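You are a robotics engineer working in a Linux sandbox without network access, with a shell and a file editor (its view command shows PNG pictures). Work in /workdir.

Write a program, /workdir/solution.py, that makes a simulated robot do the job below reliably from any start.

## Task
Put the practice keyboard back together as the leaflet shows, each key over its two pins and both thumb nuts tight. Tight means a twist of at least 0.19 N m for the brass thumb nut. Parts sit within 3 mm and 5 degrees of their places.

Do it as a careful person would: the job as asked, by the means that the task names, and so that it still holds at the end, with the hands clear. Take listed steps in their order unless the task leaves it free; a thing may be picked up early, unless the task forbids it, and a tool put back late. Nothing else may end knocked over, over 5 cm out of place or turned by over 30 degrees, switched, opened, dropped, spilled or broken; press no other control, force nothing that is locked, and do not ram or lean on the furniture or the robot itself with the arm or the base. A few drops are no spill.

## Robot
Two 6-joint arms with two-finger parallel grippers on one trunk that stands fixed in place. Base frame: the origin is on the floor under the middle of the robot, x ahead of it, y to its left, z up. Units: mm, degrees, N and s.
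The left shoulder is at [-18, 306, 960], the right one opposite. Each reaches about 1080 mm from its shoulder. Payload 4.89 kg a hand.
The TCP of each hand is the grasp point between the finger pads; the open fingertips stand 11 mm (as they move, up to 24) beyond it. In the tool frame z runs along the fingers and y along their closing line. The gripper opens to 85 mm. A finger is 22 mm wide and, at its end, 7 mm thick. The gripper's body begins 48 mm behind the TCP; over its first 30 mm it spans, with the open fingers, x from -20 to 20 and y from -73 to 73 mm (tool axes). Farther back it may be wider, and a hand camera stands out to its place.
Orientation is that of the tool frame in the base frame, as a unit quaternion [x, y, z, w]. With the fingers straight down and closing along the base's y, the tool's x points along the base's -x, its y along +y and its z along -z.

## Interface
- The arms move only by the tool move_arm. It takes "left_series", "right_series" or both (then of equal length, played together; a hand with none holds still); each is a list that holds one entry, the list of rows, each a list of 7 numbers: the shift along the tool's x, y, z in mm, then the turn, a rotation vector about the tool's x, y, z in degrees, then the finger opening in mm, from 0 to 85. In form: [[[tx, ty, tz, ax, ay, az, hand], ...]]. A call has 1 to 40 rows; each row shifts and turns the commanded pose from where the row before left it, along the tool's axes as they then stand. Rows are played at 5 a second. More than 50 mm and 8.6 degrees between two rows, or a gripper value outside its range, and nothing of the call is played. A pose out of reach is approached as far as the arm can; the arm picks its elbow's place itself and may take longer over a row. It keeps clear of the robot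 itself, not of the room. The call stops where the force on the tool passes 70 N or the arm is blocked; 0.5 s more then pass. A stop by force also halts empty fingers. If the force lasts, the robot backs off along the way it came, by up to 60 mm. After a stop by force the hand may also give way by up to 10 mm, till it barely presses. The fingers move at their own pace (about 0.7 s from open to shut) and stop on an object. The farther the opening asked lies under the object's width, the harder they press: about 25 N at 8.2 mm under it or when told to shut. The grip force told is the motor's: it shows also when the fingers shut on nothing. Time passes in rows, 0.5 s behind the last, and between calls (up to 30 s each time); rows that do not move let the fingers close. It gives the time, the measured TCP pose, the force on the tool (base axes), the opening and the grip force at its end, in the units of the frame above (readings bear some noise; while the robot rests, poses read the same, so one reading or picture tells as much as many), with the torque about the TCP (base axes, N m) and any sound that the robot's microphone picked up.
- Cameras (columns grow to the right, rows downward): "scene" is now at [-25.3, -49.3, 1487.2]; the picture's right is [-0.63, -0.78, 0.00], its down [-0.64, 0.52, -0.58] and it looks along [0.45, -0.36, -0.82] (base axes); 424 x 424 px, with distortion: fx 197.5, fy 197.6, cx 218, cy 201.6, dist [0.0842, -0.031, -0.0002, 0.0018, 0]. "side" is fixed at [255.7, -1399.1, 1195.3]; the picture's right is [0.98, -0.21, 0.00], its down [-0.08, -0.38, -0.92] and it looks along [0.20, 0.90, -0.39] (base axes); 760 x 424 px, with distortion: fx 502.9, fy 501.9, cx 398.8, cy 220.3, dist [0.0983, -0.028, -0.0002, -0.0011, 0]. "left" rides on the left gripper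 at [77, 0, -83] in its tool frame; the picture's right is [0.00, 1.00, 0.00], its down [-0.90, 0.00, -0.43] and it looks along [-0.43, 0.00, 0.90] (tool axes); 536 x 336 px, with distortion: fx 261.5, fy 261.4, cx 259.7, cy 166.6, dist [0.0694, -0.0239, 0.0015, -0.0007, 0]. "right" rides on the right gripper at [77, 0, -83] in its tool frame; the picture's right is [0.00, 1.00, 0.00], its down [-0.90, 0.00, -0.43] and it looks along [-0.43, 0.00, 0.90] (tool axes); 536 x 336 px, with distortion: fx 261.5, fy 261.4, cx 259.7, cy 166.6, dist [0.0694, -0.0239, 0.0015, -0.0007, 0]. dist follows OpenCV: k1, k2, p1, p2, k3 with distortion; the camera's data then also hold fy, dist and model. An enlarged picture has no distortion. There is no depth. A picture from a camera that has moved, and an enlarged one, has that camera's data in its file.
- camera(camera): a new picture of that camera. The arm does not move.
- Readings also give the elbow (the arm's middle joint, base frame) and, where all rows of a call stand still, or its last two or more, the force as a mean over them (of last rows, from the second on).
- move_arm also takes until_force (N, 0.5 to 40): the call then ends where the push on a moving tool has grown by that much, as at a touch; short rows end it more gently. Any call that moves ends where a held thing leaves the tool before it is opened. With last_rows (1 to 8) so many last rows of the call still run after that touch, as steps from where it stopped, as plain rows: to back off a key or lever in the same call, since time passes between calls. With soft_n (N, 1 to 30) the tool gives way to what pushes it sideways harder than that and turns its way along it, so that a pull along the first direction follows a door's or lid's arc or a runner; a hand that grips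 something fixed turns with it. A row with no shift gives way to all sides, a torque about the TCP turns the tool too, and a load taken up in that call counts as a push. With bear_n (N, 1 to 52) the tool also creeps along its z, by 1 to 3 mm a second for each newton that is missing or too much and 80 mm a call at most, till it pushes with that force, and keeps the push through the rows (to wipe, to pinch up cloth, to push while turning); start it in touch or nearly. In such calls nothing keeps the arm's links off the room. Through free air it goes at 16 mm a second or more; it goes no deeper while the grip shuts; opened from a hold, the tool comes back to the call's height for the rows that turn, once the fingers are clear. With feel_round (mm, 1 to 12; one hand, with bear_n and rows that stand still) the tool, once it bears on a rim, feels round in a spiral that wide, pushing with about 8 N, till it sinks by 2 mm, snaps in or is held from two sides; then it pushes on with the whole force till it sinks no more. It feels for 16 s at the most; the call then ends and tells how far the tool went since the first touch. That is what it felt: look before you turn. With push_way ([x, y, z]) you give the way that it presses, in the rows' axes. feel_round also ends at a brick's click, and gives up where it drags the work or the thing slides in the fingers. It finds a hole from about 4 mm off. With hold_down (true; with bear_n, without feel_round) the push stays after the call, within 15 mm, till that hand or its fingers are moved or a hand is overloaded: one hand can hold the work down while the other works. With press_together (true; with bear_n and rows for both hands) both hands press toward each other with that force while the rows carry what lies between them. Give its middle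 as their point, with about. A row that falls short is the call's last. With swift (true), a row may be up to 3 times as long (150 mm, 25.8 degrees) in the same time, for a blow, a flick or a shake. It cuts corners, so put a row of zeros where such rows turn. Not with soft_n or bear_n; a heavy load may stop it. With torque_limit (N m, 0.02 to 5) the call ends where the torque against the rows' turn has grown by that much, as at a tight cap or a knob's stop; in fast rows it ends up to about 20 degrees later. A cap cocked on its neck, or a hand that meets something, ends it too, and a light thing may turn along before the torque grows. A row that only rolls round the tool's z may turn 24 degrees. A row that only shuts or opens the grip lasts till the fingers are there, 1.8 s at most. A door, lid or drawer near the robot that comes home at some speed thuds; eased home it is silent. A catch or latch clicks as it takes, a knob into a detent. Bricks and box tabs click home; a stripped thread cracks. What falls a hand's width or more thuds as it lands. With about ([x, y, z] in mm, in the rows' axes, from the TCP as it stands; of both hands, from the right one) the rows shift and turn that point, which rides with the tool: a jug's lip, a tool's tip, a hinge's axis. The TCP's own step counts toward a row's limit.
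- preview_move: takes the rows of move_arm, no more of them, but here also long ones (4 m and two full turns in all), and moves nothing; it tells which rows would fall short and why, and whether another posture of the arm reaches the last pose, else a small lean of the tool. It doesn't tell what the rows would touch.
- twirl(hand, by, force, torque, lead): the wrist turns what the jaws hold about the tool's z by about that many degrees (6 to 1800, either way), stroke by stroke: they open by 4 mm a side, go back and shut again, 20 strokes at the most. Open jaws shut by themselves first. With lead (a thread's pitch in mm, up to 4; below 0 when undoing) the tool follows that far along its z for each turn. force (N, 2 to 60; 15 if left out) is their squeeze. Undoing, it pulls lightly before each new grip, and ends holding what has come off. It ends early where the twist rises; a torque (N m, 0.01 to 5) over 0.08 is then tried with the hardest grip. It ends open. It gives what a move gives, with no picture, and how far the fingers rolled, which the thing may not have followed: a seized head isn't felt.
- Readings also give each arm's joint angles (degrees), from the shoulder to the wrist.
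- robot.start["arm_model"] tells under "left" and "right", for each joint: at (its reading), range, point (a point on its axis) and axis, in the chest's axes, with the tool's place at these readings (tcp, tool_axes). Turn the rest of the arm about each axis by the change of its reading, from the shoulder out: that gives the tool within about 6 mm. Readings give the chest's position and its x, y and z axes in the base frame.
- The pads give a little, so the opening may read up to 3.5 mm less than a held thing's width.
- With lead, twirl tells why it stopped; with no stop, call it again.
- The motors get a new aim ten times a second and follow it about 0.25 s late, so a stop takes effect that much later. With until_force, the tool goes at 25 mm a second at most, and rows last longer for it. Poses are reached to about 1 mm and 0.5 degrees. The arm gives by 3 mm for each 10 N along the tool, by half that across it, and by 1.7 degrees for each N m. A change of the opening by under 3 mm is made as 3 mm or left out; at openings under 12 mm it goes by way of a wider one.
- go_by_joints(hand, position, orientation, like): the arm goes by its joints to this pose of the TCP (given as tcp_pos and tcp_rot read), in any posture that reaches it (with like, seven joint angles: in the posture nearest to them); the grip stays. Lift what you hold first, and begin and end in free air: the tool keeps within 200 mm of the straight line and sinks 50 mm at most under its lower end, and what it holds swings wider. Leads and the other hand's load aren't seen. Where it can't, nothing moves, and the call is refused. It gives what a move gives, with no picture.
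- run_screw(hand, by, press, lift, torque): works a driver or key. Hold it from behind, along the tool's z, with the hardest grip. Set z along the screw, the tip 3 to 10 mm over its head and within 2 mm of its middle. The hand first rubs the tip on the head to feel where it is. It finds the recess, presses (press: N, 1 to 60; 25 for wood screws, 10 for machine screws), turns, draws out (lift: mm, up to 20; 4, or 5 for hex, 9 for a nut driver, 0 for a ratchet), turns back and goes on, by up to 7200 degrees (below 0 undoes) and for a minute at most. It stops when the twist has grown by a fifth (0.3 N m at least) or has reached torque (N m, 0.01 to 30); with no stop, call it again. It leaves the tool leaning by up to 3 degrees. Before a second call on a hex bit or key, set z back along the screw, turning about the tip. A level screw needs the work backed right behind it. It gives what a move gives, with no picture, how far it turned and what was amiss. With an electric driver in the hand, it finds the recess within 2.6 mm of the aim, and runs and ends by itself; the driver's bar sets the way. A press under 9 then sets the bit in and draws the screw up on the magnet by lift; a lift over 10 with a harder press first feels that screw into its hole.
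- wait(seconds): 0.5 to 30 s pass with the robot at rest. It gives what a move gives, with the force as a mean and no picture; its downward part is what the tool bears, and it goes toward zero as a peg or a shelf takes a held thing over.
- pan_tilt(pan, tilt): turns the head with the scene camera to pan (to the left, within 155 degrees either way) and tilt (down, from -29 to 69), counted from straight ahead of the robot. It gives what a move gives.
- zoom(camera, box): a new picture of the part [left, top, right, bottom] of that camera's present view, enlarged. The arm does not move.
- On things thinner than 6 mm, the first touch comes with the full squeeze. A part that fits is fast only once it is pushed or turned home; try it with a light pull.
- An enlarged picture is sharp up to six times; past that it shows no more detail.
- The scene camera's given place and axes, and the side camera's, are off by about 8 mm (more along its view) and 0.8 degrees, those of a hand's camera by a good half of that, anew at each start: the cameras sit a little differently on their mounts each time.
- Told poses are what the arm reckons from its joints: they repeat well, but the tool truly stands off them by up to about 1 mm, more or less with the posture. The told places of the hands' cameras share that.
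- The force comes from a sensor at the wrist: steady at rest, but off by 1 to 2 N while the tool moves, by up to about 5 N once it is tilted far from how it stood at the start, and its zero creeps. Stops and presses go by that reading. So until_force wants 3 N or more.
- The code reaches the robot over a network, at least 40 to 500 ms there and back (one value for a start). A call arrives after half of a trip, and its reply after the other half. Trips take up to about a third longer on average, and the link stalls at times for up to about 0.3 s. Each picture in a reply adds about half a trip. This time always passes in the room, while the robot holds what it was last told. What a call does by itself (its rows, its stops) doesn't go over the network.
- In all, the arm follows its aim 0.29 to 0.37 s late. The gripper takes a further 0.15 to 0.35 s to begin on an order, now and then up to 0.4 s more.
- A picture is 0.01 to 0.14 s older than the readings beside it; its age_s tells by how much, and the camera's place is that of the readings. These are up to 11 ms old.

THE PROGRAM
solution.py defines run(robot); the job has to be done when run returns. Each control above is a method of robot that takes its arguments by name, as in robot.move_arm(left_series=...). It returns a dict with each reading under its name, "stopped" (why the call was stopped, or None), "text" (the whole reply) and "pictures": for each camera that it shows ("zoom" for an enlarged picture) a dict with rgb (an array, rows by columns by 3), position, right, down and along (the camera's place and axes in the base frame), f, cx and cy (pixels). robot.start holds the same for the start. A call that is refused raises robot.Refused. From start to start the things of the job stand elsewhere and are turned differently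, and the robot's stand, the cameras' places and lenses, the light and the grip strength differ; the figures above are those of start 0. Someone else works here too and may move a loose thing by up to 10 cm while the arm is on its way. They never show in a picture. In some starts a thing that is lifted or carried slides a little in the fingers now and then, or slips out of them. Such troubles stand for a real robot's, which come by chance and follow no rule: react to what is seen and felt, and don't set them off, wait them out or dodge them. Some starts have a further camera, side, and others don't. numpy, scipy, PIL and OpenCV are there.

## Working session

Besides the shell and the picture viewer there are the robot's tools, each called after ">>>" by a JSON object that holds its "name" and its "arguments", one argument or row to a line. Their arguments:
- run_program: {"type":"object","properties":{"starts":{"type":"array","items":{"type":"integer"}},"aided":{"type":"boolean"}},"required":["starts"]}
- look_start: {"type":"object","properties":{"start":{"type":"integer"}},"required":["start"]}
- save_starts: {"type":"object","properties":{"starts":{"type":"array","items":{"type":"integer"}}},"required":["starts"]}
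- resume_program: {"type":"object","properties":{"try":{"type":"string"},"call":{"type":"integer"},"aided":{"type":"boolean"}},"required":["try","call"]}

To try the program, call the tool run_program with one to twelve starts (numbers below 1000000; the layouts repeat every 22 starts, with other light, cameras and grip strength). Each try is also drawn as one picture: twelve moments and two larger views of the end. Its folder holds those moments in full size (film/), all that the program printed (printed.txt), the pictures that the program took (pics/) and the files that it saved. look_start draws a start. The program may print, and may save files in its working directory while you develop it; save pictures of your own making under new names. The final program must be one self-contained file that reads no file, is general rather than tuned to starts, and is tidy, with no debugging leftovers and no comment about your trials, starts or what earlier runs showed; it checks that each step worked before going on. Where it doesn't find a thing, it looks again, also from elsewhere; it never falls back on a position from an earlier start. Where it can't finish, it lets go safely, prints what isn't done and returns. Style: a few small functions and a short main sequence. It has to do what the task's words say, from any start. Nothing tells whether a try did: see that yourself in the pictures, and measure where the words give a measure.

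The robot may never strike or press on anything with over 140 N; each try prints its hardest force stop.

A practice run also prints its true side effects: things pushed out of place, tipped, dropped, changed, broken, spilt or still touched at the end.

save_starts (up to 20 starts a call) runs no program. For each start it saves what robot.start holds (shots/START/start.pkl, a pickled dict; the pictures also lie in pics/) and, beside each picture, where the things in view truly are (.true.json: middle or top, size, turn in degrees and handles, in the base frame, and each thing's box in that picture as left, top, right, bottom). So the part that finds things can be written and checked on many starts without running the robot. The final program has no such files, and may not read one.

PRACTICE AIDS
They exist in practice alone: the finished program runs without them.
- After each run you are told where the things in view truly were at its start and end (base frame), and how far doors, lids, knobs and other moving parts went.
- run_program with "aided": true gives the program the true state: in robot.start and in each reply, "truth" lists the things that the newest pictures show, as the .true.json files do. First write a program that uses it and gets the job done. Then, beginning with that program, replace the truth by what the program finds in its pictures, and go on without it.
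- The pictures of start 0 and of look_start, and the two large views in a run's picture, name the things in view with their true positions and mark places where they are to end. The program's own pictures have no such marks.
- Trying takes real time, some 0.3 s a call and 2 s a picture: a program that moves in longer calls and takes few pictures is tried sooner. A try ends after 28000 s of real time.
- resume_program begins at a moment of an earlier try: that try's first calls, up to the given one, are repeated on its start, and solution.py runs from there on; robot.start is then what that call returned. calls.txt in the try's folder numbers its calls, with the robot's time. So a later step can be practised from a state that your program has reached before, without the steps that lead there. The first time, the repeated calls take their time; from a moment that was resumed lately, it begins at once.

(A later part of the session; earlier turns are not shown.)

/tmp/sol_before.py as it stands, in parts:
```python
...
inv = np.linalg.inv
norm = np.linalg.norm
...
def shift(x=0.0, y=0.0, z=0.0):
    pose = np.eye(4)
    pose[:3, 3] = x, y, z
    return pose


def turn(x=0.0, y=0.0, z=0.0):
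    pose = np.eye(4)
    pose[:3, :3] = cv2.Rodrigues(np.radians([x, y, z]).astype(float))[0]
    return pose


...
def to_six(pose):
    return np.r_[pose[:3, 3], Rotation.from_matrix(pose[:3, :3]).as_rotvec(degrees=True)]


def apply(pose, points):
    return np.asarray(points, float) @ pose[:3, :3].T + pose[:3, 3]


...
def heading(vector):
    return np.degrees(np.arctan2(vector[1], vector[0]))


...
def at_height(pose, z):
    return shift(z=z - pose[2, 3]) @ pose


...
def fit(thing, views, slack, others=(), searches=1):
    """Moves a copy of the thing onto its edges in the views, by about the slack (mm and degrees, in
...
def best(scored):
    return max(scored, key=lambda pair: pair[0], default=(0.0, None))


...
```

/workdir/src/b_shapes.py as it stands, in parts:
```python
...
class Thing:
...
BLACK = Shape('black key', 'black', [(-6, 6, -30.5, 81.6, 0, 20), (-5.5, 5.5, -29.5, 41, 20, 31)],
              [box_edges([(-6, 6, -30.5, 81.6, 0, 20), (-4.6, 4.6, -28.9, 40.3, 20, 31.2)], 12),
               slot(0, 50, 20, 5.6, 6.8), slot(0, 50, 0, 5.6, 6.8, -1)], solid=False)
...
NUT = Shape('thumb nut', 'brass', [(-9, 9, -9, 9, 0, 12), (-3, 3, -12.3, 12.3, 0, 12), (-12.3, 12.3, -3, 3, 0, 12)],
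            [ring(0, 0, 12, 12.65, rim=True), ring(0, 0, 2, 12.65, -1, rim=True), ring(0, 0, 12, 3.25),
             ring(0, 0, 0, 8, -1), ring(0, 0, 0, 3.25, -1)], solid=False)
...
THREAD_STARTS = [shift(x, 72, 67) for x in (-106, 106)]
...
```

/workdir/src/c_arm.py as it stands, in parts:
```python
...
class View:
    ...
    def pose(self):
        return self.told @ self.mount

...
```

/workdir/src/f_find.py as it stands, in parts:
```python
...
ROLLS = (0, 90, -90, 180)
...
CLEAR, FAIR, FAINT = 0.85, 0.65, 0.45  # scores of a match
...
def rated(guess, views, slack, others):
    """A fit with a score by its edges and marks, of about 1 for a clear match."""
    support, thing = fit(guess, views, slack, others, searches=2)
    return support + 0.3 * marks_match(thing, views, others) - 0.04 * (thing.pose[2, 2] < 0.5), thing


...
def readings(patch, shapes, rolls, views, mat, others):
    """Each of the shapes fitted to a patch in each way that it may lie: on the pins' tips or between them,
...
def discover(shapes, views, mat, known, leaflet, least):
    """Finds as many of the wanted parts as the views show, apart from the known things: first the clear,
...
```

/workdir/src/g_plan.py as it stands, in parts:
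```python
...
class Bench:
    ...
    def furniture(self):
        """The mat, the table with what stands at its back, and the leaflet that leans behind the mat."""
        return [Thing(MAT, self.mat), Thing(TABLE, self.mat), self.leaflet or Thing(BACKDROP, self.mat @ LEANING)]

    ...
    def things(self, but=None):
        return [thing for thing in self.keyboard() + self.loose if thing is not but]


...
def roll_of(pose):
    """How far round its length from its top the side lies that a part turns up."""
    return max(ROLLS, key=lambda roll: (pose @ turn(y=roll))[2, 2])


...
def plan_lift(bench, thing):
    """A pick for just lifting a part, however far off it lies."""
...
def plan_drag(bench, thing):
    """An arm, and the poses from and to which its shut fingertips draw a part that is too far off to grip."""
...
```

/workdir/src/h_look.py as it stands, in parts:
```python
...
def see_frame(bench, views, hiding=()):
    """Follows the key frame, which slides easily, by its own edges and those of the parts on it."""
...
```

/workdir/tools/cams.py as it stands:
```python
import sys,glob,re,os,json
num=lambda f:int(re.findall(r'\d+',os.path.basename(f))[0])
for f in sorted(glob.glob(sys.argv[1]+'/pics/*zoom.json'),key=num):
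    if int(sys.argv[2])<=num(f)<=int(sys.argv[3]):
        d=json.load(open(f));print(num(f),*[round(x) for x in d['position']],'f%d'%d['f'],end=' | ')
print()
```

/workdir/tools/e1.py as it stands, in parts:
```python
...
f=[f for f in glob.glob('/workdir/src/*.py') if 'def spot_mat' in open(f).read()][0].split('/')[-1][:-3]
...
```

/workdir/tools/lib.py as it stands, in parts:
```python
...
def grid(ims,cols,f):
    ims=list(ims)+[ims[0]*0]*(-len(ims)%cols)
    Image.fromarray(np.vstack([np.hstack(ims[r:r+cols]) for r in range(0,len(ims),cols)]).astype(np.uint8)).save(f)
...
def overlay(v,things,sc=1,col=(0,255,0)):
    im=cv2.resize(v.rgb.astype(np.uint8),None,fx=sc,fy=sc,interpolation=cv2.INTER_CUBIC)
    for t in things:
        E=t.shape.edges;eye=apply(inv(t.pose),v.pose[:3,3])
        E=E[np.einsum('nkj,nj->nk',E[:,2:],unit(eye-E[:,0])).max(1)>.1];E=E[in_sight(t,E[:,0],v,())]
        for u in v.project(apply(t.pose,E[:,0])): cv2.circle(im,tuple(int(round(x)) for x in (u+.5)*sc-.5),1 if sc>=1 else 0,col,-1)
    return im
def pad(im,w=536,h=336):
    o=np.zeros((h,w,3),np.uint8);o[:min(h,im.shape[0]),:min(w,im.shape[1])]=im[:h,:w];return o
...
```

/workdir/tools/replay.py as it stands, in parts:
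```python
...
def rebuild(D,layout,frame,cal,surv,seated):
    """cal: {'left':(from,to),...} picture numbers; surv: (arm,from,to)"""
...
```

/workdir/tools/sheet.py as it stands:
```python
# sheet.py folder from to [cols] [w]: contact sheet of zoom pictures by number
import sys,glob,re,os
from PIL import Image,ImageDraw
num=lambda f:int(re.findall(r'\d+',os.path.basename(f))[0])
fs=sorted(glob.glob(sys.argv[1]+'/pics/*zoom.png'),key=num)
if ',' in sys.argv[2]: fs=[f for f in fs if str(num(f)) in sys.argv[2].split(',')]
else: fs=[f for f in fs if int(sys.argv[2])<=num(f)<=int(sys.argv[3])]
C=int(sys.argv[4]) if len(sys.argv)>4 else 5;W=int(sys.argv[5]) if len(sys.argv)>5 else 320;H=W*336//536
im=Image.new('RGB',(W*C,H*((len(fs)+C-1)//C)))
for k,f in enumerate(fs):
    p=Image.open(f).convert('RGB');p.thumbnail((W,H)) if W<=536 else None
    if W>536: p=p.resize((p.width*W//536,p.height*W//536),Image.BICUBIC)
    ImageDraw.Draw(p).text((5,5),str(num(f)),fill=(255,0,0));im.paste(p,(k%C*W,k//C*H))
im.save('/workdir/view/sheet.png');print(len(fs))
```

View /workdir/view/sheet.png

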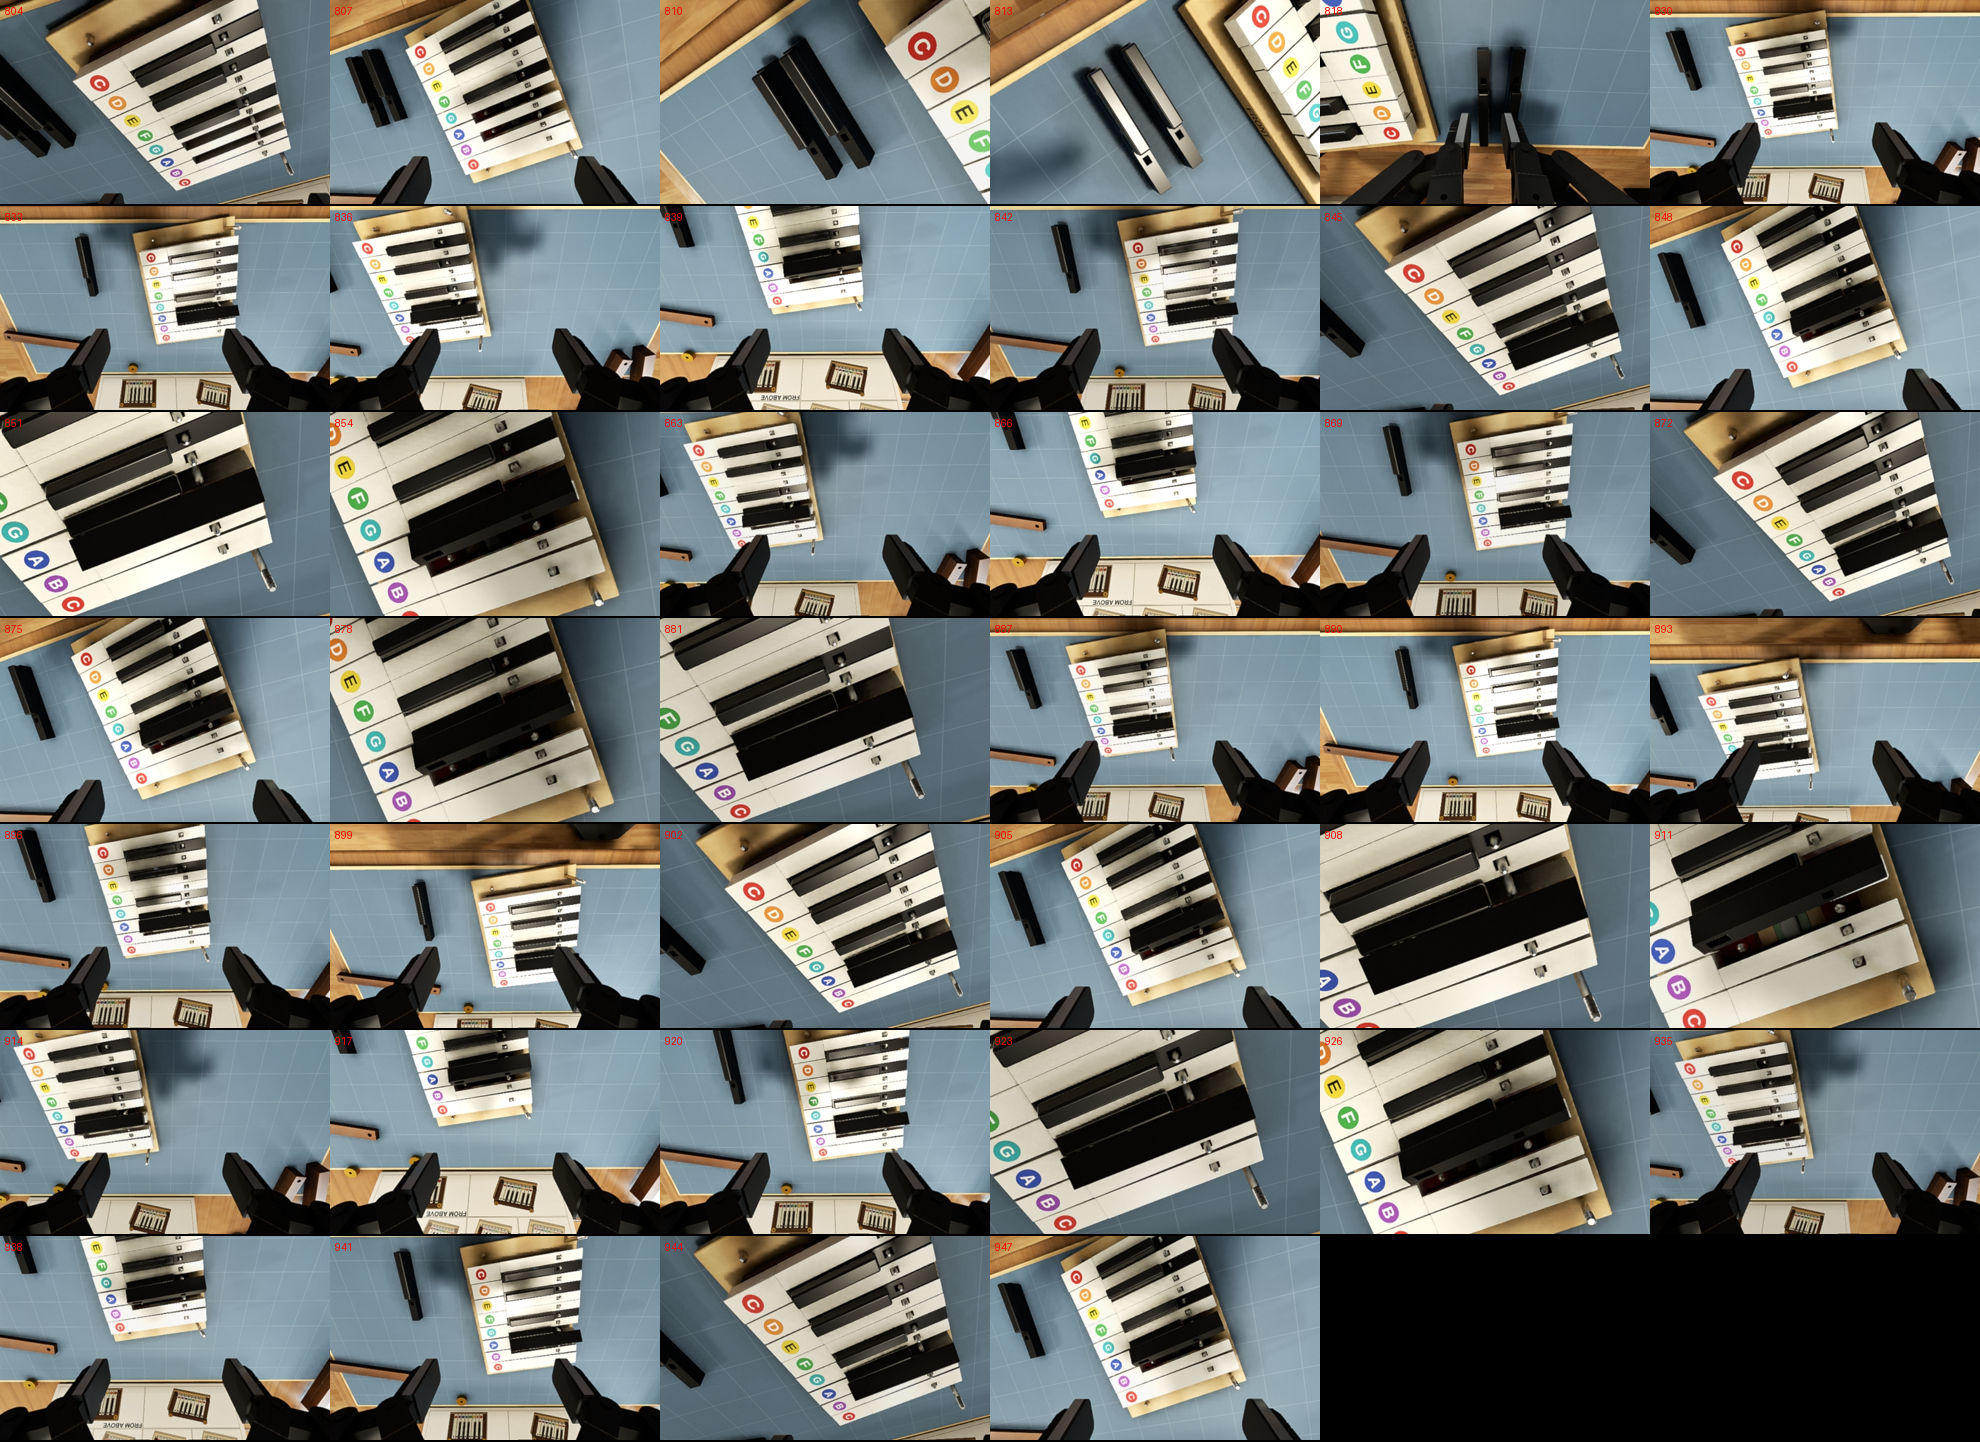

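```bash
cd /workdir && python tools/cams.py keep043/177 0 125 | fold -w 200; sed -n 815,965p keep043/177/calls.txt | awk '{printf "%s:%s:%s ", $1,$2,$4}' | fold -w 200; cat tools/lib.py
```

```text
6 381 -295 1288 f264 | 12 411 39 1288 f264 | 16 320 362 1288 f264 | 23 844 -463 1082 f264 | 26 878 -308 1003 f264 | 30 826 -152 1063 f264 | 33 694 -317 1081 f264 | 37 546 -169 1081 f264 | 40 682 -15 1
062 f264 | 44 396 -22 1081 f264 | 50 579 164 1082 f264 | 54 247 126 1082 f264 | 57 430 311 1082 f264 | 62 704 -8 1053 f378 | 65 596 127 995 f514 | 69 621 -36 1056 f451 | 72 610 -35 1073 f423 | 76 618 
-25 1074 f420 | 79 613 -122 1053 f373 | 86 624 -21 1060 f414 | 90 458 -72 1001 f428 | 93 664 -83 1070 f348 | 96 614 -118 1081 f377 | 100 608 -107 1082 f362 | 103 696 -150 1060 f370 | 107 772 -295 981 
f553 | 110 792 -177 1008 f544 | 116 846 -136 914 f264 | 123 609 -145 963 f264 | 
815:1113.1:zoom 816:1120.8:preview_move 817:1122.8:move_arm 818:1123.1:zoom 819:1123.5:preview_move 820:1125.8:move_arm 821:1126.2:zoom 822:1126.8:preview_move 823:1128.3:move_arm 824:1128.5:zoom 825:
1129.0:preview_move 826:1131.3:move_arm 827:1131.6:zoom 828:1159.3:move_arm 829:1161.0:move_arm 830:1161.4:preview_move 831:1163.5:move_arm 832:1163.8:zoom 833:1164.2:preview_move 834:1166.1:move_arm 
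835:1166.3:zoom 836:1168.7:preview_move 837:1170.8:move_arm 838:1171.0:zoom 839:1171.4:preview_move 840:1173.3:move_arm 841:1173.6:zoom 842:1174.0:preview_move 843:1176.0:move_arm 844:1176.2:zoom 845:
1176.7:preview_move 846:1178.7:move_arm 847:1179.0:zoom 848:1179.5:preview_move 849:1181.8:move_arm 850:1182.0:zoom 851:1182.6:preview_move 852:1184.9:move_arm 853:1185.2:zoom 854:1185.6:preview_move 
855:1187.9:move_arm 856:1188.2:zoom 857:1189.3:preview_move 858:1191.2:move_arm 859:1191.5:zoom 860:1191.9:preview_move 861:1193.8:move_arm 862:1194.1:zoom 863:1194.6:preview_move 864:1196.5:move_arm 
865:1196.8:zoom 866:1201.1:preview_move 867:1203.2:move_arm 868:1203.6:zoom 869:1204.0:preview_move 870:1206.3:move_arm 871:1206.6:zoom 872:1234.8:move_arm 873:1236.9:move_arm 874:1240.9:move_arm 875:
1245.0:move_arm 876:1246.3:move_arm 877:1246.6:preview_move 878:1252.9:move_arm 879:1253.2:zoom 880:1253.6:preview_move 881:1255.5:move_arm 882:1255.8:zoom 883:1256.2:preview_move 884:1258.1:move_arm 
885:1258.4:zoom 886:1267.4:preview_move 887:1269.5:move_arm 888:1269.8:zoom 889:1270.2:preview_move 890:1272.5:move_arm 891:1272.8:zoom 892:1273.3:preview_move 893:1275.2:move_arm 894:1275.5:zoom 895:
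1276.0:preview_move 896:1277.8:move_arm 897:1278.2:zoom 898:1278.6:preview_move 899:1280.5:move_arm 900:1280.8:zoom 901:1288.5:preview_move 902:1291.4:move_arm 903:1291.7:zoom 904:1292.2:preview_move 
905:1294.5:move_arm 906:1294.8:zoom 907:1295.2:preview_move 908:1297.3:move_arm 909:1297.5:zoom 910:1298.0:preview_move 911:1300.3:move_arm 912:1300.5:zoom 913:1301.0:preview_move 914:1303.2:move_arm 
915:1303.5:zoom 916:1303.9:preview_move 917:1306.4:move_arm 918:1306.7:zoom 919:1307.1:preview_move 920:1309.4:move_arm 921:1309.7:zoom 922:1310.1:preview_move 923:1312.6:move_arm 924:1312.9:zoom 925:
1313.3:preview_move 926:1315.6:move_arm 927:1315.8:zoom 928:1316.3:preview_move 929:1317.4:move_arm 930:1322.5:move_arm 931:1326.3:move_arm 932:1326.6:zoom 933:1327.1:preview_move 934:1329.3:move_arm 
935:1329.6:zoom 936:1330.0:preview_move 937:1332.8:move_arm 938:1333.0:zoom 939:1351.1:preview_move 940:1352.2:move_arm 941:1356.3:move_arm 942:1360.8:move_arm 943:1361.1:zoom 944:1361.5:preview_move 
945:1364.2:move_arm 946:1364.6:zoom 947:1365.5:preview_move 948:1365.7:preview_move 949:1366.0:preview_move 950:1366.3:preview_move 951:1366.6:preview_move 952:1366.9:preview_move 953:1372.0:move_arm 
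954:1373.5:move_arm 955:1373.8:zoom 956:1375.2:move_arm 957:1377.9:move_arm 958:1379.4:move_arm 959:1381.3:move_arm 960:1385.2:move_arm 961:1385.5:zoom 962:1387.9:move_arm 963:1388.2:zoom 964:1390.2:m
ove_arm 965:1390.5:zoom import pickle,glob,sys,time,os
from PIL import Image
for f in sorted(glob.glob('/workdir/src/[a-w]_*.py')): exec(compile(open(f).read(),f,'exec'))
np.set_printoptions(precision=2,suppress=True,linewidth=190)
def asview(d,mounts=None):
    v=View.__new__(View);v.__dict__.update(d);v.rgb=v.rgb.astype(np.float32)
    if mounts: v.mount=mounts[d['arm']]
    return v
def survey(i):
    d=pickle.load(open(glob.glob(f'/workdir/runs/00[89]_start{i}/survey.pkl')[0],'rb'))
    d['mounts']={'left':np.eye(4),'right':np.eye(4)}
    if os.path.exists(f'/workdir/cal/{i}.pkl'): d.update(pickle.load(open(f'/workdir/cal/{i}.pkl','rb')))
    d['views']=[asview(v,d['mounts']) for v in d['views']];return d
def topview(views,T,hx,hy,res):
    G=ground_grid(T,hx,hy,res);P=G.reshape(-1,3);best=np.full(len(P),1e9);out=np.zeros((len(P),3),np.uint8)
    for v in views:
        c=norm(P-v.pose[:3,3],axis=1);ok=c<best;ok[ok]=v.shows(P[ok]);out[ok]=v.colours(v.project(G)).reshape(-1,3)[ok];best[ok]=c[ok]
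    return out.reshape(G.shape)[::-1].copy()
def grid(ims,cols,f):
    ims=list(ims)+[ims[0]*0]*(-len(ims)%cols)
    Image.fromarray(np.vstack([np.hstack(ims[r:r+cols]) for r in range(0,len(ims),cols)]).astype(np.uint8)).save(f)
def closeups(name):
    m=pickle.load(open('/workdir/cal/0.pkl','rb'))['mounts']['right'];out=[]
    for f in sorted(glob.glob(f'/workdir/runs/006_start0/{name}_?.pkl')):
        v=View(pickle.load(open(f,'rb')));v.mount=m;out.append(v)
    return out
def overlay(v,things,sc=1,col=(0,255,0)):
    im=cv2.resize(v.rgb.astype(np.uint8),None,fx=sc,fy=sc,interpolation=cv2.INTER_CUBIC)
    for t in things:
        E=t.shape.edges;eye=apply(inv(t.pose),v.pose[:3,3])
        E=E[np.einsum('nkj,nj->nk',E[:,2:],unit(eye-E[:,0])).max(1)>.1];E=E[in_sight(t,E[:,0],v,())]
        for u in v.project(apply(t.pose,E[:,0])): cv2.circle(im,tuple(int(round(x)) for x in (u+.5)*sc-.5),1 if sc>=1 else 0,col,-1)
    return im
def pad(im,w=536,h=336):
    o=np.zeros((h,w,3),np.uint8);o[:min(h,im.shape[0]),:min(w,im.shape[1])]=im[:h,:w];return o
DEBUG=True
SH={s.name:s for s in KEYS+[BLACK,STRIP,CHEEK,RAIL,NUT,FRAME]}
class Fake:
    def __init__(s,st): s.start=st
    def preview_move(s,**k): return {'text':'every row is in reach'}
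def bench_of(i):
    d=survey(i);b=Bench(Fake(d['start']));b.mat=d['matfit'];f=pickle.load(open(f'/workdir/cal/found{i}.pkl','rb'))
    b.frame=f[0][1];b.loose=[Thing(SH[n],p) for n,p in f[1:]]
    for a in b.arms: a.calibrated=any(v.arm==a.name and v.tag=='survey' for v in d['views'])
    return b
def LOG(*a,**k): print(*a)
def kept(run,n):
    d=pickle.load(open(glob.glob(f'/workdir/runs/{run}/k{int(n):03d}.pkl')[0],'rb'))
    d['views']=[asview(v) for v in d['views']];d['things']=[Thing(SH[n],p) for n,p in d['things']];return d
def bench_from(d):
    st=d['state'];s=dict(survey(0)['start']);s.update(st['start']);b=Bench(Fake(s))
    b.mat, b.frame, b.loose = st['mat'], st['frame'], [Thing(SH[n], p) for n, p in st['loose']]
    for k in range(st['seated']): b.add_seated(Thing(STEPS[k][0], st['built'][k] if 'built' in st else STEPS[k][1]))
    for a, e in zip(b.arms, st['arms']):
        a.__dict__.update(e); a.held = a.held and Thing(SH[a.held[0]], a.held[1]);a.pose=a.aim.copy()
    return b
```

```bash
cd /workdir/tools && cat >> replay.py <<'E'
def b177(): return rebuild('/workdir/keep043/177',1,shift(677,-75,762)@turn(z=54),{'left':(62,79),'right':(86,103)},('right',23,44),12)
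E
cat > t80.py <<'E'
from replay import *
b,V=b177()
see_frame(b,V('right',845,848))
def sh(t,s=0): 
    p=inv(b.frame)@t.pose
    print(t.shape.name,round(s,2),apply(inv(b.frame),t.middle).round(1),roll_of(t.pose),'up',p[:3,2],'y',p[:3,1])
b.loose=[]
ims=[]
for near,close in (((836,839,842),(851,854)),((863,866,869),(878,881)),((893,896,899),(908,911)),((914,917,920),(923,926)),((935,938,941),(923,926))):
    found=discover([BLACK,BLACK],V('right',*near),b.mat,b.things(),b.furniture()[2],FAIR)
    print(near)
    for t in found: sh(t)
    for thing in found:
        if norm(thing.middle-b.frame[:3,3])<110:
            views=V('right',*close)
            others, patch = b.things(but=thing), shift(*thing.middle) @ turn(z=heading(thing.pose[:3, 1]) - 90)
            nudges = [patch @ shift(x) @ turn(z=yaw) @ inv(patch) for x in (0, -9, 9) for yaw in (0, -5, 5, -10, 10)]
            scored = [rated(Thing(thing.shape, nudge @ thing.pose), views, (3, 3, 3, 2, 4, 2), others) for nudge in nudges]
            scored += readings(patch, [BLACK], ROLLS, views, b.mat, others)
            for s,t in sorted(scored,key=lambda p:-p[0])[:4]: print('    ',end='');sh(t,s)
            ims+= [pad(overlay(v,[best(scored)[1]])) for v in views]
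grid(ims,4,'/workdir/view/o.png')
E
time python t80.py
```

```text
left 6 6
right 6 6
0.8382995954581665 0.8932422267110685
   frame 0.7 [ 0.34  0.34  0.51 -0.02  0.04 -0.05]
(836, 839, 842)
black key 0 [ -76.3 -187.6   10.8] 0 up [0.01 0.03 1.  ] y [ 0.99 -0.15 -0.  ]
(863, 866, 869)
black key 0 [ -76.2 -187.7   11.5] 0 up [0.01 0.02 1.  ] y [ 0.99 -0.15 -0.  ]
(893, 896, 899)
black key 0 [ -76.2 -187.4   11.8] 0 up [0.01 0.04 1.  ] y [ 0.99 -0.15 -0.  ]
black key 0 [37.9 23.5 60.2] 90 up [0.91 0.   0.42] y [ 0.02 -1.   -0.04]
    black key 0.55 [38.2 23.7 59.6] 90 up [0.86 0.03 0.51] y [ 0.03 -1.   -0.01]
    black key 0.54 [38.2 23.7 59.3] 90 up [0.85 0.03 0.52] y [ 0.03 -1.    0.01]
    black key 0.53 [36.8 23.7 61.1] 90 up [0.85 0.03 0.52] y [ 0.06 -1.   -0.04]
    black key 0.52 [38.2 23.7 59.5] 90 up [0.87 0.02 0.49] y [ 0.03 -1.   -0.01]
(914, 917, 920)
black key 0 [ -76.4 -187.7   11.1] 0 up [0.   0.02 1.  ] y [ 0.99 -0.15 -0.  ]
black key 0 [28.8 23.3 55.4] 90 up [-0.9  -0.   -0.43] y [-0.02  1.    0.04]
    black key 0.81 [29.5 23.5 54.4] 90 up [-0.83  0.   -0.56] y [-0.02  1.    0.04]
    black key 0.8 [29.5 23.5 54.4] 90 up [-0.83  0.   -0.56] y [-0.02  1.    0.03]
    black key 0.8 [29.5 23.5 54.4] 90 up [-0.83  0.   -0.56] y [-0.02  1.    0.03]
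    black key 0.8 [29.5 23.5 54.3] 90 up [-0.83  0.   -0.56] y [-0.02  1.    0.03]
(935, 938, 941)
black key 0 [ -76.  -187.5   11.1] 0 up [0.01 0.03 1.  ] y [ 0.99 -0.15 -0.  ]
real	1m1.809s
user	1m25.673s
sys	0m1.650s
```

View /workdir/view/o.png

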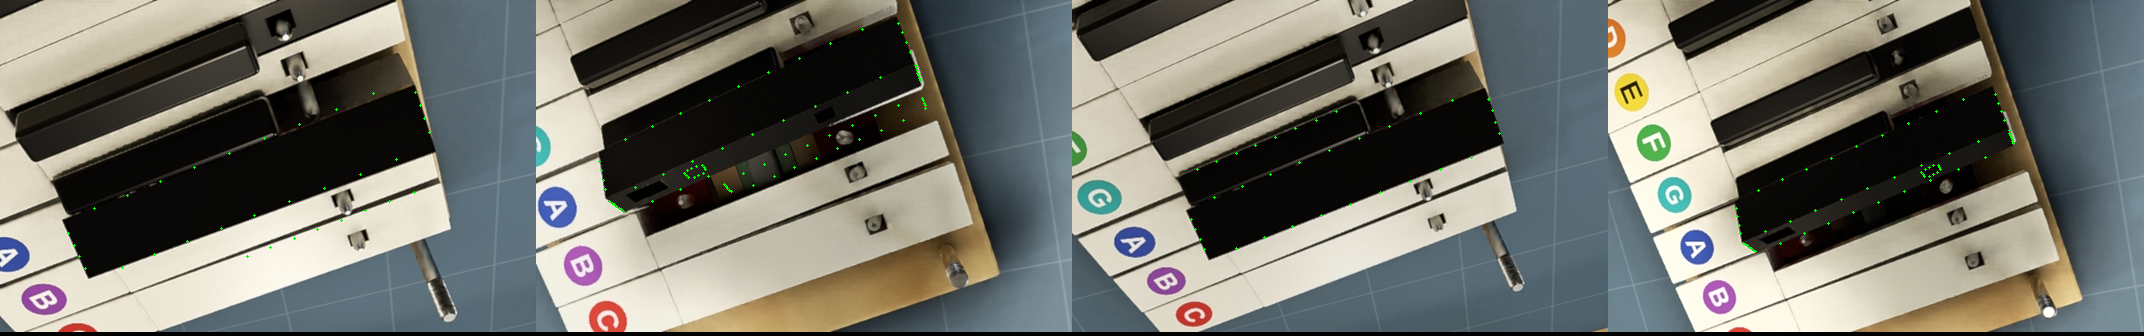

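```bash
cd /workdir/tools && cat > t81.py <<'E'
from replay import *
b,V=b177()
see_frame(b,V('right',902,905))
g=Thing(BLACK,b.frame@shift(29.5,23.5,54.4)@turn(y=-124)@shift(*-BLACK.middle))
s,t=rated(g,V('right',923,926),(3,3,3,2,4,2),b.things());print(s,to_six(inv(b.frame)@t.pose),roll_of(t.pose))
b.loose=[t];t0=time.time();p=plan_lift(b,t);print(p,time.time()-t0)
if p: print(p.arm.name,p.play,p.grip.width,(inv(b.frame)@t.pose@p.grip.pose))
print(plan_drag(b,t) is not None)
E
python t81.py; cat ed.py; cat t79.py; cat ../src/x_dev.py | head -70; cat build.py; python cams.py ../keep043/168 880 1300 | fold -w 200
```

```text
   frame 0.71 [ 0.21  0.36  0.64 -0.05  0.06 -0.06]
0.8042731268919716 [  42.97   -2.05   62.24    2.32 -124.66   -1.35] 90
None 22.302900075912476
True
import glob
def sub(a,b):
    hits=[f for f in glob.glob('/workdir/src/*.py') if a in open(f).read()]
    assert len(hits)==1,(a,hits)
    s=open(hits[0]).read(); assert s.count(a)==1
    open(hits[0],'w').write(s.replace(a,b))
from replay import *
b,V=b160();fs=files(K+'160/pics')
z=[json.load(open(f[:-4]+'.json'))['position'][2] for f in fs]
k=[i for i in range(25,len(z)-5) if abs(z[i]-1084)<4 and abs(z[i+1]-1084)<4][0]
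calls=[int(l.split()[0]) for l in open(K+'160/calls.txt') if 'zoom' in l];print(len(calls),len(fs),[num(f) for f in fs[k-4:k+12]],calls[k+4])
d=pickle.load(open(sorted(glob.glob('/workdir/runs/034_*/k001.pkl'))[0],'rb'))['state']
lens={n:dict({q:json.load(open(f'{K}160/pics/000_{n}.json'))[q] for q in ('f','cx','cy')},size=(336,536,3)) for n in ('left','right')}
st=dict(leaflet=b.leaflet.pose,mat=b.mat,frame=b.frame,loose=[],seated=int(sys.argv[1]),arms=[dict(mount=a.mount,calibrated=a.calibrated,held=None) for a in b.arms],start=dict(d['start'],lens=lens))
pickle.dump(dict(state=st),open(K+'160/k.pkl','wb'))
os.system(f'python sheet.py {K}160 {num(fs[k-3])} {num(fs[k+6])} 5 260')
import pickle, base64, zlib, time, traceback
np.set_printoptions(precision=2, suppress=True, linewidth=190)
DEV = dict(n=0, calls=0, bench=None, t0=time.time(), clock=0)
def LOG(*a, keep=None, things=()):
    tag = ''
    if keep is not None:
        DEV['n'] += 1; tag = f" #{DEV['n']}"
        pickle.dump(dict(views=[dict(v.__dict__, rgb=v.rgb.astype(np.uint8)) for v in keep], things=[(t.shape.name, t.pose) for t in things],
                         state=STATE(), text=' '.join(map(str, a))), open(f"k{DEV['n']:03d}.pkl", 'wb'))
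    open('log.txt', 'a').write(f"[{DEV['calls']}|{DEV['clock']:.0f}|{time.time() - DEV['t0']:.0f}] " + ' '.join(map(str, a)) + tag + '\n')
def STATE():
    b = DEV['bench']
    return dict(leaflet=b.leaflet and b.leaflet.pose, mat=b.mat, frame=b.frame, loose=[(t.shape.name, t.pose) for t in b.loose], seated=len(b.seated), built=[t.pose for t in b.seated],
                arms=[dict(mount=a.mount, calibrated=a.calibrated, aim=a.aim, opening=a.opening, held=a.held and (a.held.shape.name, a.held.pose)) for a in b.arms],
                start={'arm_model': b.robot.start['arm_model'], 'chest position': b.robot.start['chest position'],
                       'lens': {a.name: dict({k: a.lens[k] for k in ('f', 'cx', 'cy')}, size=a.lens['rgb'].shape) for a in b.arms}})
class Counting:
    def __init__(s, robot): s.r = robot; s.start = dict(robot.start); s.Refused = robot.Refused
    def __getattr__(s, k):
        def call(**kw):
            if time.time() - DEV['t0'] > DEV.get('limit', 5400): raise SystemError('dev time limit')
            DEV['calls'] += 1; r = getattr(s.r, k)(**kw); DEV['clock'] = r.get('clock', DEV['clock'])
            if r.get('stopped') or r.get('sound') or 'hear' in r['text'] or 'sound' in r['text']:
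                LOG('   !', k, str(r.get('stopped'))[:100], [l for l in r['text'].splitlines() if 'sound' in l or 'hear' in l])
            if k == 'move_arm' and 'out of reach' in r['text']: LOG('   SHORT', [l for l in r['text'].splitlines() if 'out of reach' in l])
            return r
        return call
def dev_bench(robot):
    robot = Counting(robot)
    if RESUME:
        st = pickle.loads(zlib.decompress(base64.b64decode(RESUME))); SH = {s.name: s for s, _, _ in STEPS}
        robot.start.update(st['start']); robot.start['pictures'] = {n: dict(l, rgb=np.zeros(l['size'])) for n, l in st['start']['lens'].items()}
    b = DEV['bench'] = Bench(robot)
    if RESUME:
        b.mat, b.frame, b.loose = st['mat'], st['frame'], [Thing(SH[n], p) for n, p in st['loose']]
        b.leaflet = Thing(LEAFLET, st['leaflet']) if st.get('leaflet') is not None else None
        for k in range(st['seated']): b.add_seated(Thing(STEPS[k][0], st['built'][k] if 'built' in st else STEPS[k][1]))
        for a, d in zip(b.arms, st['arms']):
            a.__dict__.update(d); a.held = a.held and Thing(SH[a.held[0]], a.held[1])
    return b
_persist = persist
def persist(bench, step, *details):
    k = [s[1] is details[1] for s in STEPS].index(True) if step is assemble else 19
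    if k >= DEV.get('upto', 99): raise SystemError('upto')
    if k < len(bench.seated): return True
    LOG('=== STEP', k, details[0].name if k < 19 else 'tighten', keep=[])
    return _persist(bench, step, *details)
_look_over = look_over
def look_over(bench):
    if not RESUME: _look_over(bench)


import sys,glob,pickle,zlib,base64
# build.py [runs/X/kNNN.pkl] [key=value ...]  (values go into DEV)
res=None;opts=[a for a in sys.argv[1:] if '=' in a]
for a in sys.argv[1:]:
    if '=' not in a: res=base64.b64encode(zlib.compress(pickle.dumps(pickle.load(open(a,'rb'))['state']))).decode()
open('/workdir/solution.py','w').write(''.join(open(f).read() for f in sorted(glob.glob('/workdir/src/*.py')))+f'\nRESUME = {res!r}\nDEV.update({", ".join(opts)})\n')
883 860 -74 899 f264 | 889 508 -28 952 f264 | 891 510 -28 939 f264 | 893 509 -29 939 f264 | 895 509 -28 939 f264 | 897 510 -28 939 f264 | 903 636 -104 1046 f348 | 906 514 73 1049 f343 | 909 769 -5 974
 f1026 | 912 844 -190 969 f1077 | 916 949 -23 941 f264 | 929 565 -134 986 f1015 | 932 759 -226 1026 f992 | 937 649 -166 913 f264 | 943 470 -56 964 f264 | 945 471 -56 952 f264 | 947 471 -57 952 f264 | 
949 471 -56 950 f264 | 951 471 -56 952 f264 | 953 471 -56 952 f264 | 959 437 -113 1028 f420 | 962 613 8 1086 f308 | 965 811 -289 987 f1065 | 968 832 -450 991 f1118 | 972 961 -404 931 f264 | 985 579 -2
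5 1012 f949 | 988 403 98 1003 f970 | 995 479 132 914 f264 | 1001 640 140 964 f264 | 1003 640 140 952 f264 | 1005 639 140 953 f264 | 1007 640 140 953 f264 | 1013 546 44 1046 f395 | 1017 721 167 1070 f3
50 | 1023 468 -56 954 f264 | 1031 470 -56 951 f264 | 1039 468 -57 947 f264 | 1046 468 -58 945 f264 | 1052 543 -59 1082 f264 | 1055 613 -129 1082 f264 | 1059 390 -41 1052 f264 | 1062 503 -42 1052 f264 
| 1065 503 -154 1052 f264 | 1069 471 -57 948 f264 | 1076 470 -55 948 f264 | 1091 644 65 954 f264 | 1099 643 64 951 f264 | 1106 642 65 947 f264 | 1114 642 66 946 f264 | 1120 543 -60 1082 f264 | 1123 61
3 -131 1082 f264 | 1126 564 81 1052 f264 | 1129 639 49 1034 f264 | 1132 678 -32 1053 f264 | 1136 644 65 948 f264 | 1143 644 64 948 f264 | 
```

```bash
cd /workdir && python tools/sheet.py keep043/168 1023,1039,1046,1069,1091,1106,1114,1136 0 4 500; python tools/cams.py keep043/168 0 110 | fold -w 200
```

```text
8
6 322 -286 1288 f264 | 12 336 48 1288 f264 | 15 229 366 1287 f264 | 22 829 -459 1082 f264 | 25 911 -298 1036 f264 | 28 818 -148 1063 f264 | 32 682 -309 1081 f264 | 35 536 -158 1081 f264 | 38 677 -8 10
61 f264 | 42 390 -8 1081 f264 | 48 576 174 1081 f264 | 52 244 142 1081 f264 | 55 430 324 1081 f264 | 59 684 64 1059 f367 | 62 568 192 1000 f451 | 66 646 1 1069 f376 | 69 593 32 1081 f370 | 72 600 42 1
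080 f420 | 76 599 -55 1059 f390 | 83 604 40 1059 f404 | 87 444 -26 1000 f450 | 90 648 -19 1069 f378 | 93 602 -58 1080 f372 | 97 596 -48 1080 f370 | 100 688 -83 1059 f400 | 104 820 -348 980 f609 | 107 
861 -247 1011 f589 | 
```

View /workdir/view/sheet.png

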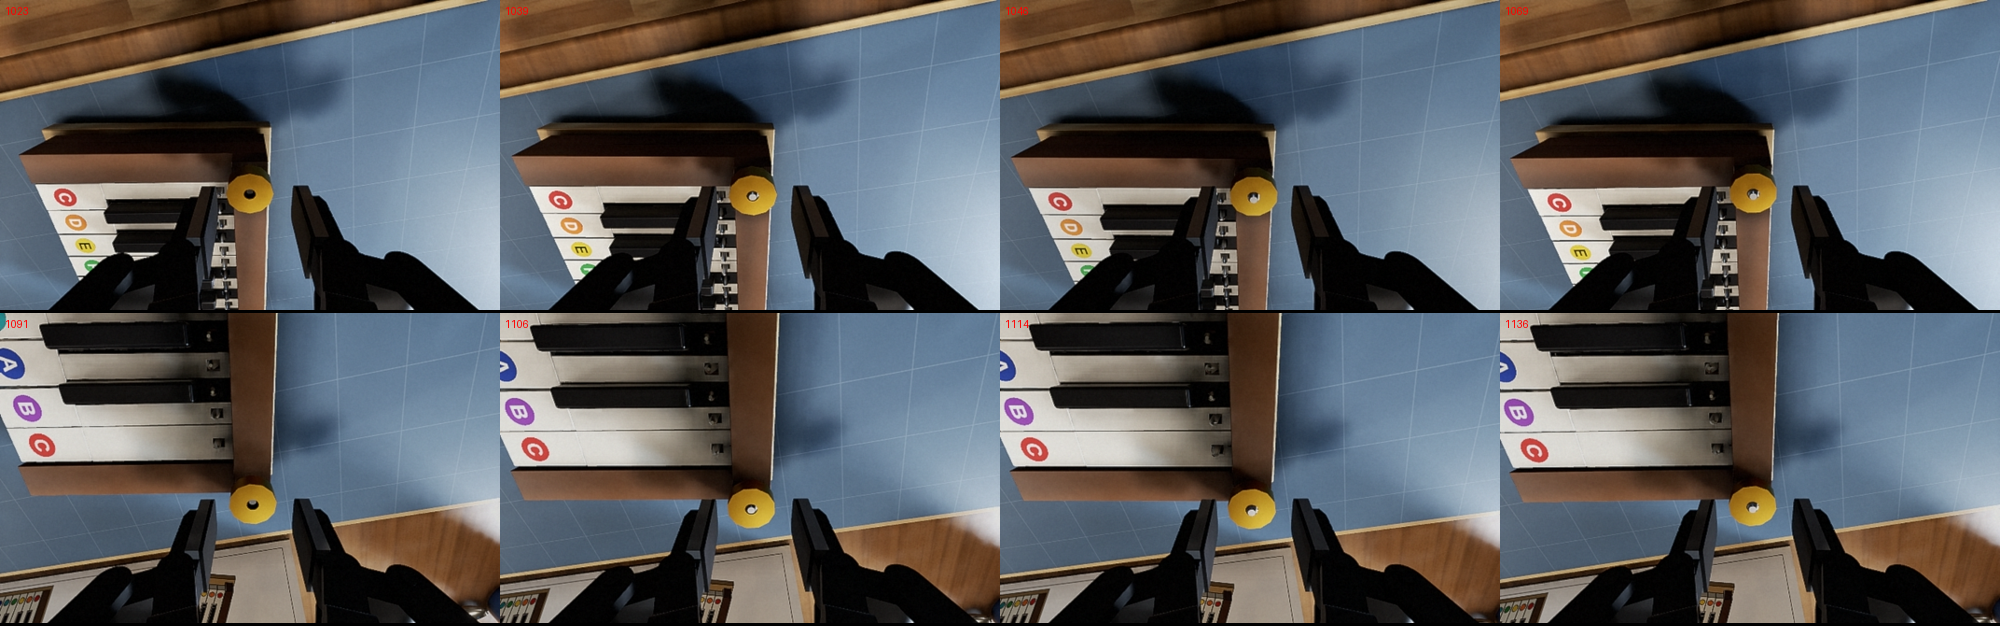

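```bash
cd /workdir/tools && cat >> replay.py <<'E'
def b168(): return rebuild('/workdir/keep043/168',14,shift(662,-11,762)@turn(z=35),{'left':(59,76),'right':(83,100)},('right',22,42),19)
E
cat > t82.py <<'E'
from replay import *
import lib
lib.LOG=lambda *a,**k:None
b,V=b168();F=b.frame.copy();print(to_six(F),b.mat[2,3])
for anchor in (0,1):
  b.frame=F;see_frame(b,V('left',1013,1017));print('anchor',anchor,to_six(inv(F)@b.frame))
  for n,k,z in ((1023,0,67),(1031,0,64.8),(1039,0,62.6),(1046,0,61),(1069,0,61),(1076,0,61),(1091,1,67),(1099,1,64.8),(1106,1,62.6),(1114,1,61),(1136,1,61),(1143,1,61)):
    out=[]
    for arm in ('right','left'):
        v=V(arm,n);f=b.frame
        if anchor or n in (1069,1136): f=shift(*f[:2, 3], b.mat[2, 3] + 3) @ turn(z=heading(f[:3, 0]))
        s,t=fit(Thing(b.built,f),v,(3,3,.7,.15,.15,1),b.things()[1:]);out.append((s,t,v,arm))
    s,t,v,arm=max(out,key=lambda o:o[0]);b.frame=t.pose
    p=b.frame@at_height(THREAD_STARTS[k],z)
    s2,u=fit(Thing(NUT,p),v,(.3,.3,.7,.05,.05,.05));s3,w=fit(Thing(NUT,p),v,(1.5,1.5,1.5,.05,.05,.05))
    print(n,arm,round(s,2),to_six(inv(F)@b.frame),'nut',round(s2,2),to_six(inv(p)@u.pose)[:3],round(s3,2),to_six(inv(p)@w.pose)[:3])
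E
python t82.py
```

```text
left 6 6
right 6 6
0.8868751045204749 0.9114166407198137
[661.92 -11.4  762.23   0.18   0.05  35.  ] 758.402459518413
anchor 0 [ 0.32  1.12  0.32 -0.33 -0.    0.  ]
1023 right 0.69 [ 0.33  0.11 -0.04  0.09 -0.01  0.07] nut 0.77 [-0.08 -0.16  0.16] 0.78 [-0.39 -0.19  0.61]
1031 left 0.65 [-2.22  3.11 -1.49  0.02 -0.34  0.83] nut 0.81 [ 0.   -0.24  0.39] 0.81 [-0.18 -0.27  0.68]
1039 left 0.64 [-2.54  3.05 -1.45  0.05 -0.27  0.6 ] nut 0.82 [-0.12 -0.41 -0.  ] 0.83 [-0.46 -0.49  0.47]
1046 left 0.64 [-2.68  3.12 -1.43  0.08 -0.25  0.53] nut 0.79 [-0.09 -0.38 -0.03] 0.8 [-0.39 -0.44  0.41]
1069 left 0.63 [-2.41  2.77 -1.91 -0.15 -0.13  0.41] nut 0.76 [-0.15 -0.57  0.12] 0.79 [-0.7  -0.7   0.92]
1076 left 0.63 [-2.42  2.91 -1.79 -0.02 -0.19  0.56] nut 0.79 [-0.08 -0.31  0.11] 0.8 [-0.36 -0.36  0.54]
1091 left 0.75 [-2.71  0.15 -3.11  0.22 -0.19  0.62] nut 0.78 [-0.11 -0.27  0.12] 0.79 [-0.45 -0.31  0.62]
1099 right 0.76 [ 0.21 -1.13 -2.03 -0.13 -0.35  0.1 ] nut 0.8 [ 0.23 -0.11  1.18] 0.8 [ 0.16 -0.12  1.35]
1106 right 0.67 [ 0.46 -0.9  -1.92 -0.3  -0.42  0.13] nut 0.76 [ 0.27 -0.13  1.4 ] 0.77 [ 0.2  -0.16  1.59]
1114 right 0.68 [ 0.36 -0.53 -1.42 -0.39 -0.45 -0.14] nut 0.75 [0.08 0.07 0.99] 0.76 [-0.25  0.08  1.52]
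1136 right 0.67 [-0.28  0.07 -0.57 -0.18  0.02  0.01] nut 0.73 [ 0.05 -0.61  0.77] 0.75 [-0.26 -0.73  1.29]
1143 left 0.67 [-2.82  0.36 -2.66 -0.13  0.05  0.75] nut 0.74 [ 0.04 -0.69  0.67] 0.76 [-0.29 -0.82  1.18]
anchor 1 [ 0.32  1.12  0.32 -0.33 -0.    0.  ]
1023 left 0.69 [-2.15  2.74 -1.92  0.09 -0.2   0.75] nut 0.77 [-0.09 -0.12  0.08] 0.78 [-0.39 -0.14  0.52]
1031 left 0.65 [-2.17  3.02 -1.63 -0.1  -0.36  0.86] nut 0.81 [ 0.06 -0.25  0.64] 0.82 [-0.1  -0.28  0.92]
1039 right 0.63 [-0.11  0.4   0.26 -0.01  0.01 -0.05] nut 0.82 [-0.08 -0.4   0.17] 0.83 [-0.43 -0.49  0.69]
1046 left 0.62 [-2.62  2.74 -1.88 -0.14 -0.11  0.4 ] nut 0.78 [-0.15 -0.47  0.03] 0.8 [-0.67 -0.56  0.73]
1069 left 0.64 [-2.4   2.77 -1.91 -0.16 -0.14  0.42] nut 0.76 [-0.14 -0.58  0.14] 0.79 [-0.68 -0.71  0.91]
1076 left 0.63 [-2.47  2.93 -1.76  0.01 -0.12  0.51] nut 0.78 [-0.15 -0.37 -0.11] 0.8 [-0.5  -0.44  0.41]
1091 left 0.74 [-2.82  0.24 -2.89  0.09 -0.    0.55] nut 0.77 [-0.16 -0.37  0.13] 0.79 [-0.65 -0.43  0.85]
1099 right 0.76 [ 0.06 -1.11 -1.74 -0.31 -0.09  0.01] nut 0.79 [ 0.16 -0.17  1.22] 0.8 [-0.12 -0.2   1.7 ]
1106 right 0.68 [ 0.28 -0.77 -1.5  -0.33 -0.09  0.06] nut 0.75 [ 0.16 -0.17  1.3 ] 0.77 [-0.11 -0.19  1.79]
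1114 right 0.68 [ 0.12 -0.42 -1.04 -0.27 -0.09 -0.12] nut 0.74 [0.04 0.09 0.95] 0.76 [-0.42  0.1   1.64]
1136 left 0.66 [-3.01  0.47 -2.7  -0.12  0.06  0.72] nut 0.72 [-0.01 -0.79  0.61] 0.75 [-0.36 -0.93  1.2 ]
1143 right 0.67 [-0.08  0.22 -0.44 -0.24  0.01  0.01] nut 0.74 [ 0.06 -0.7   0.77] 0.75 [-0.28 -0.86  1.31]
```

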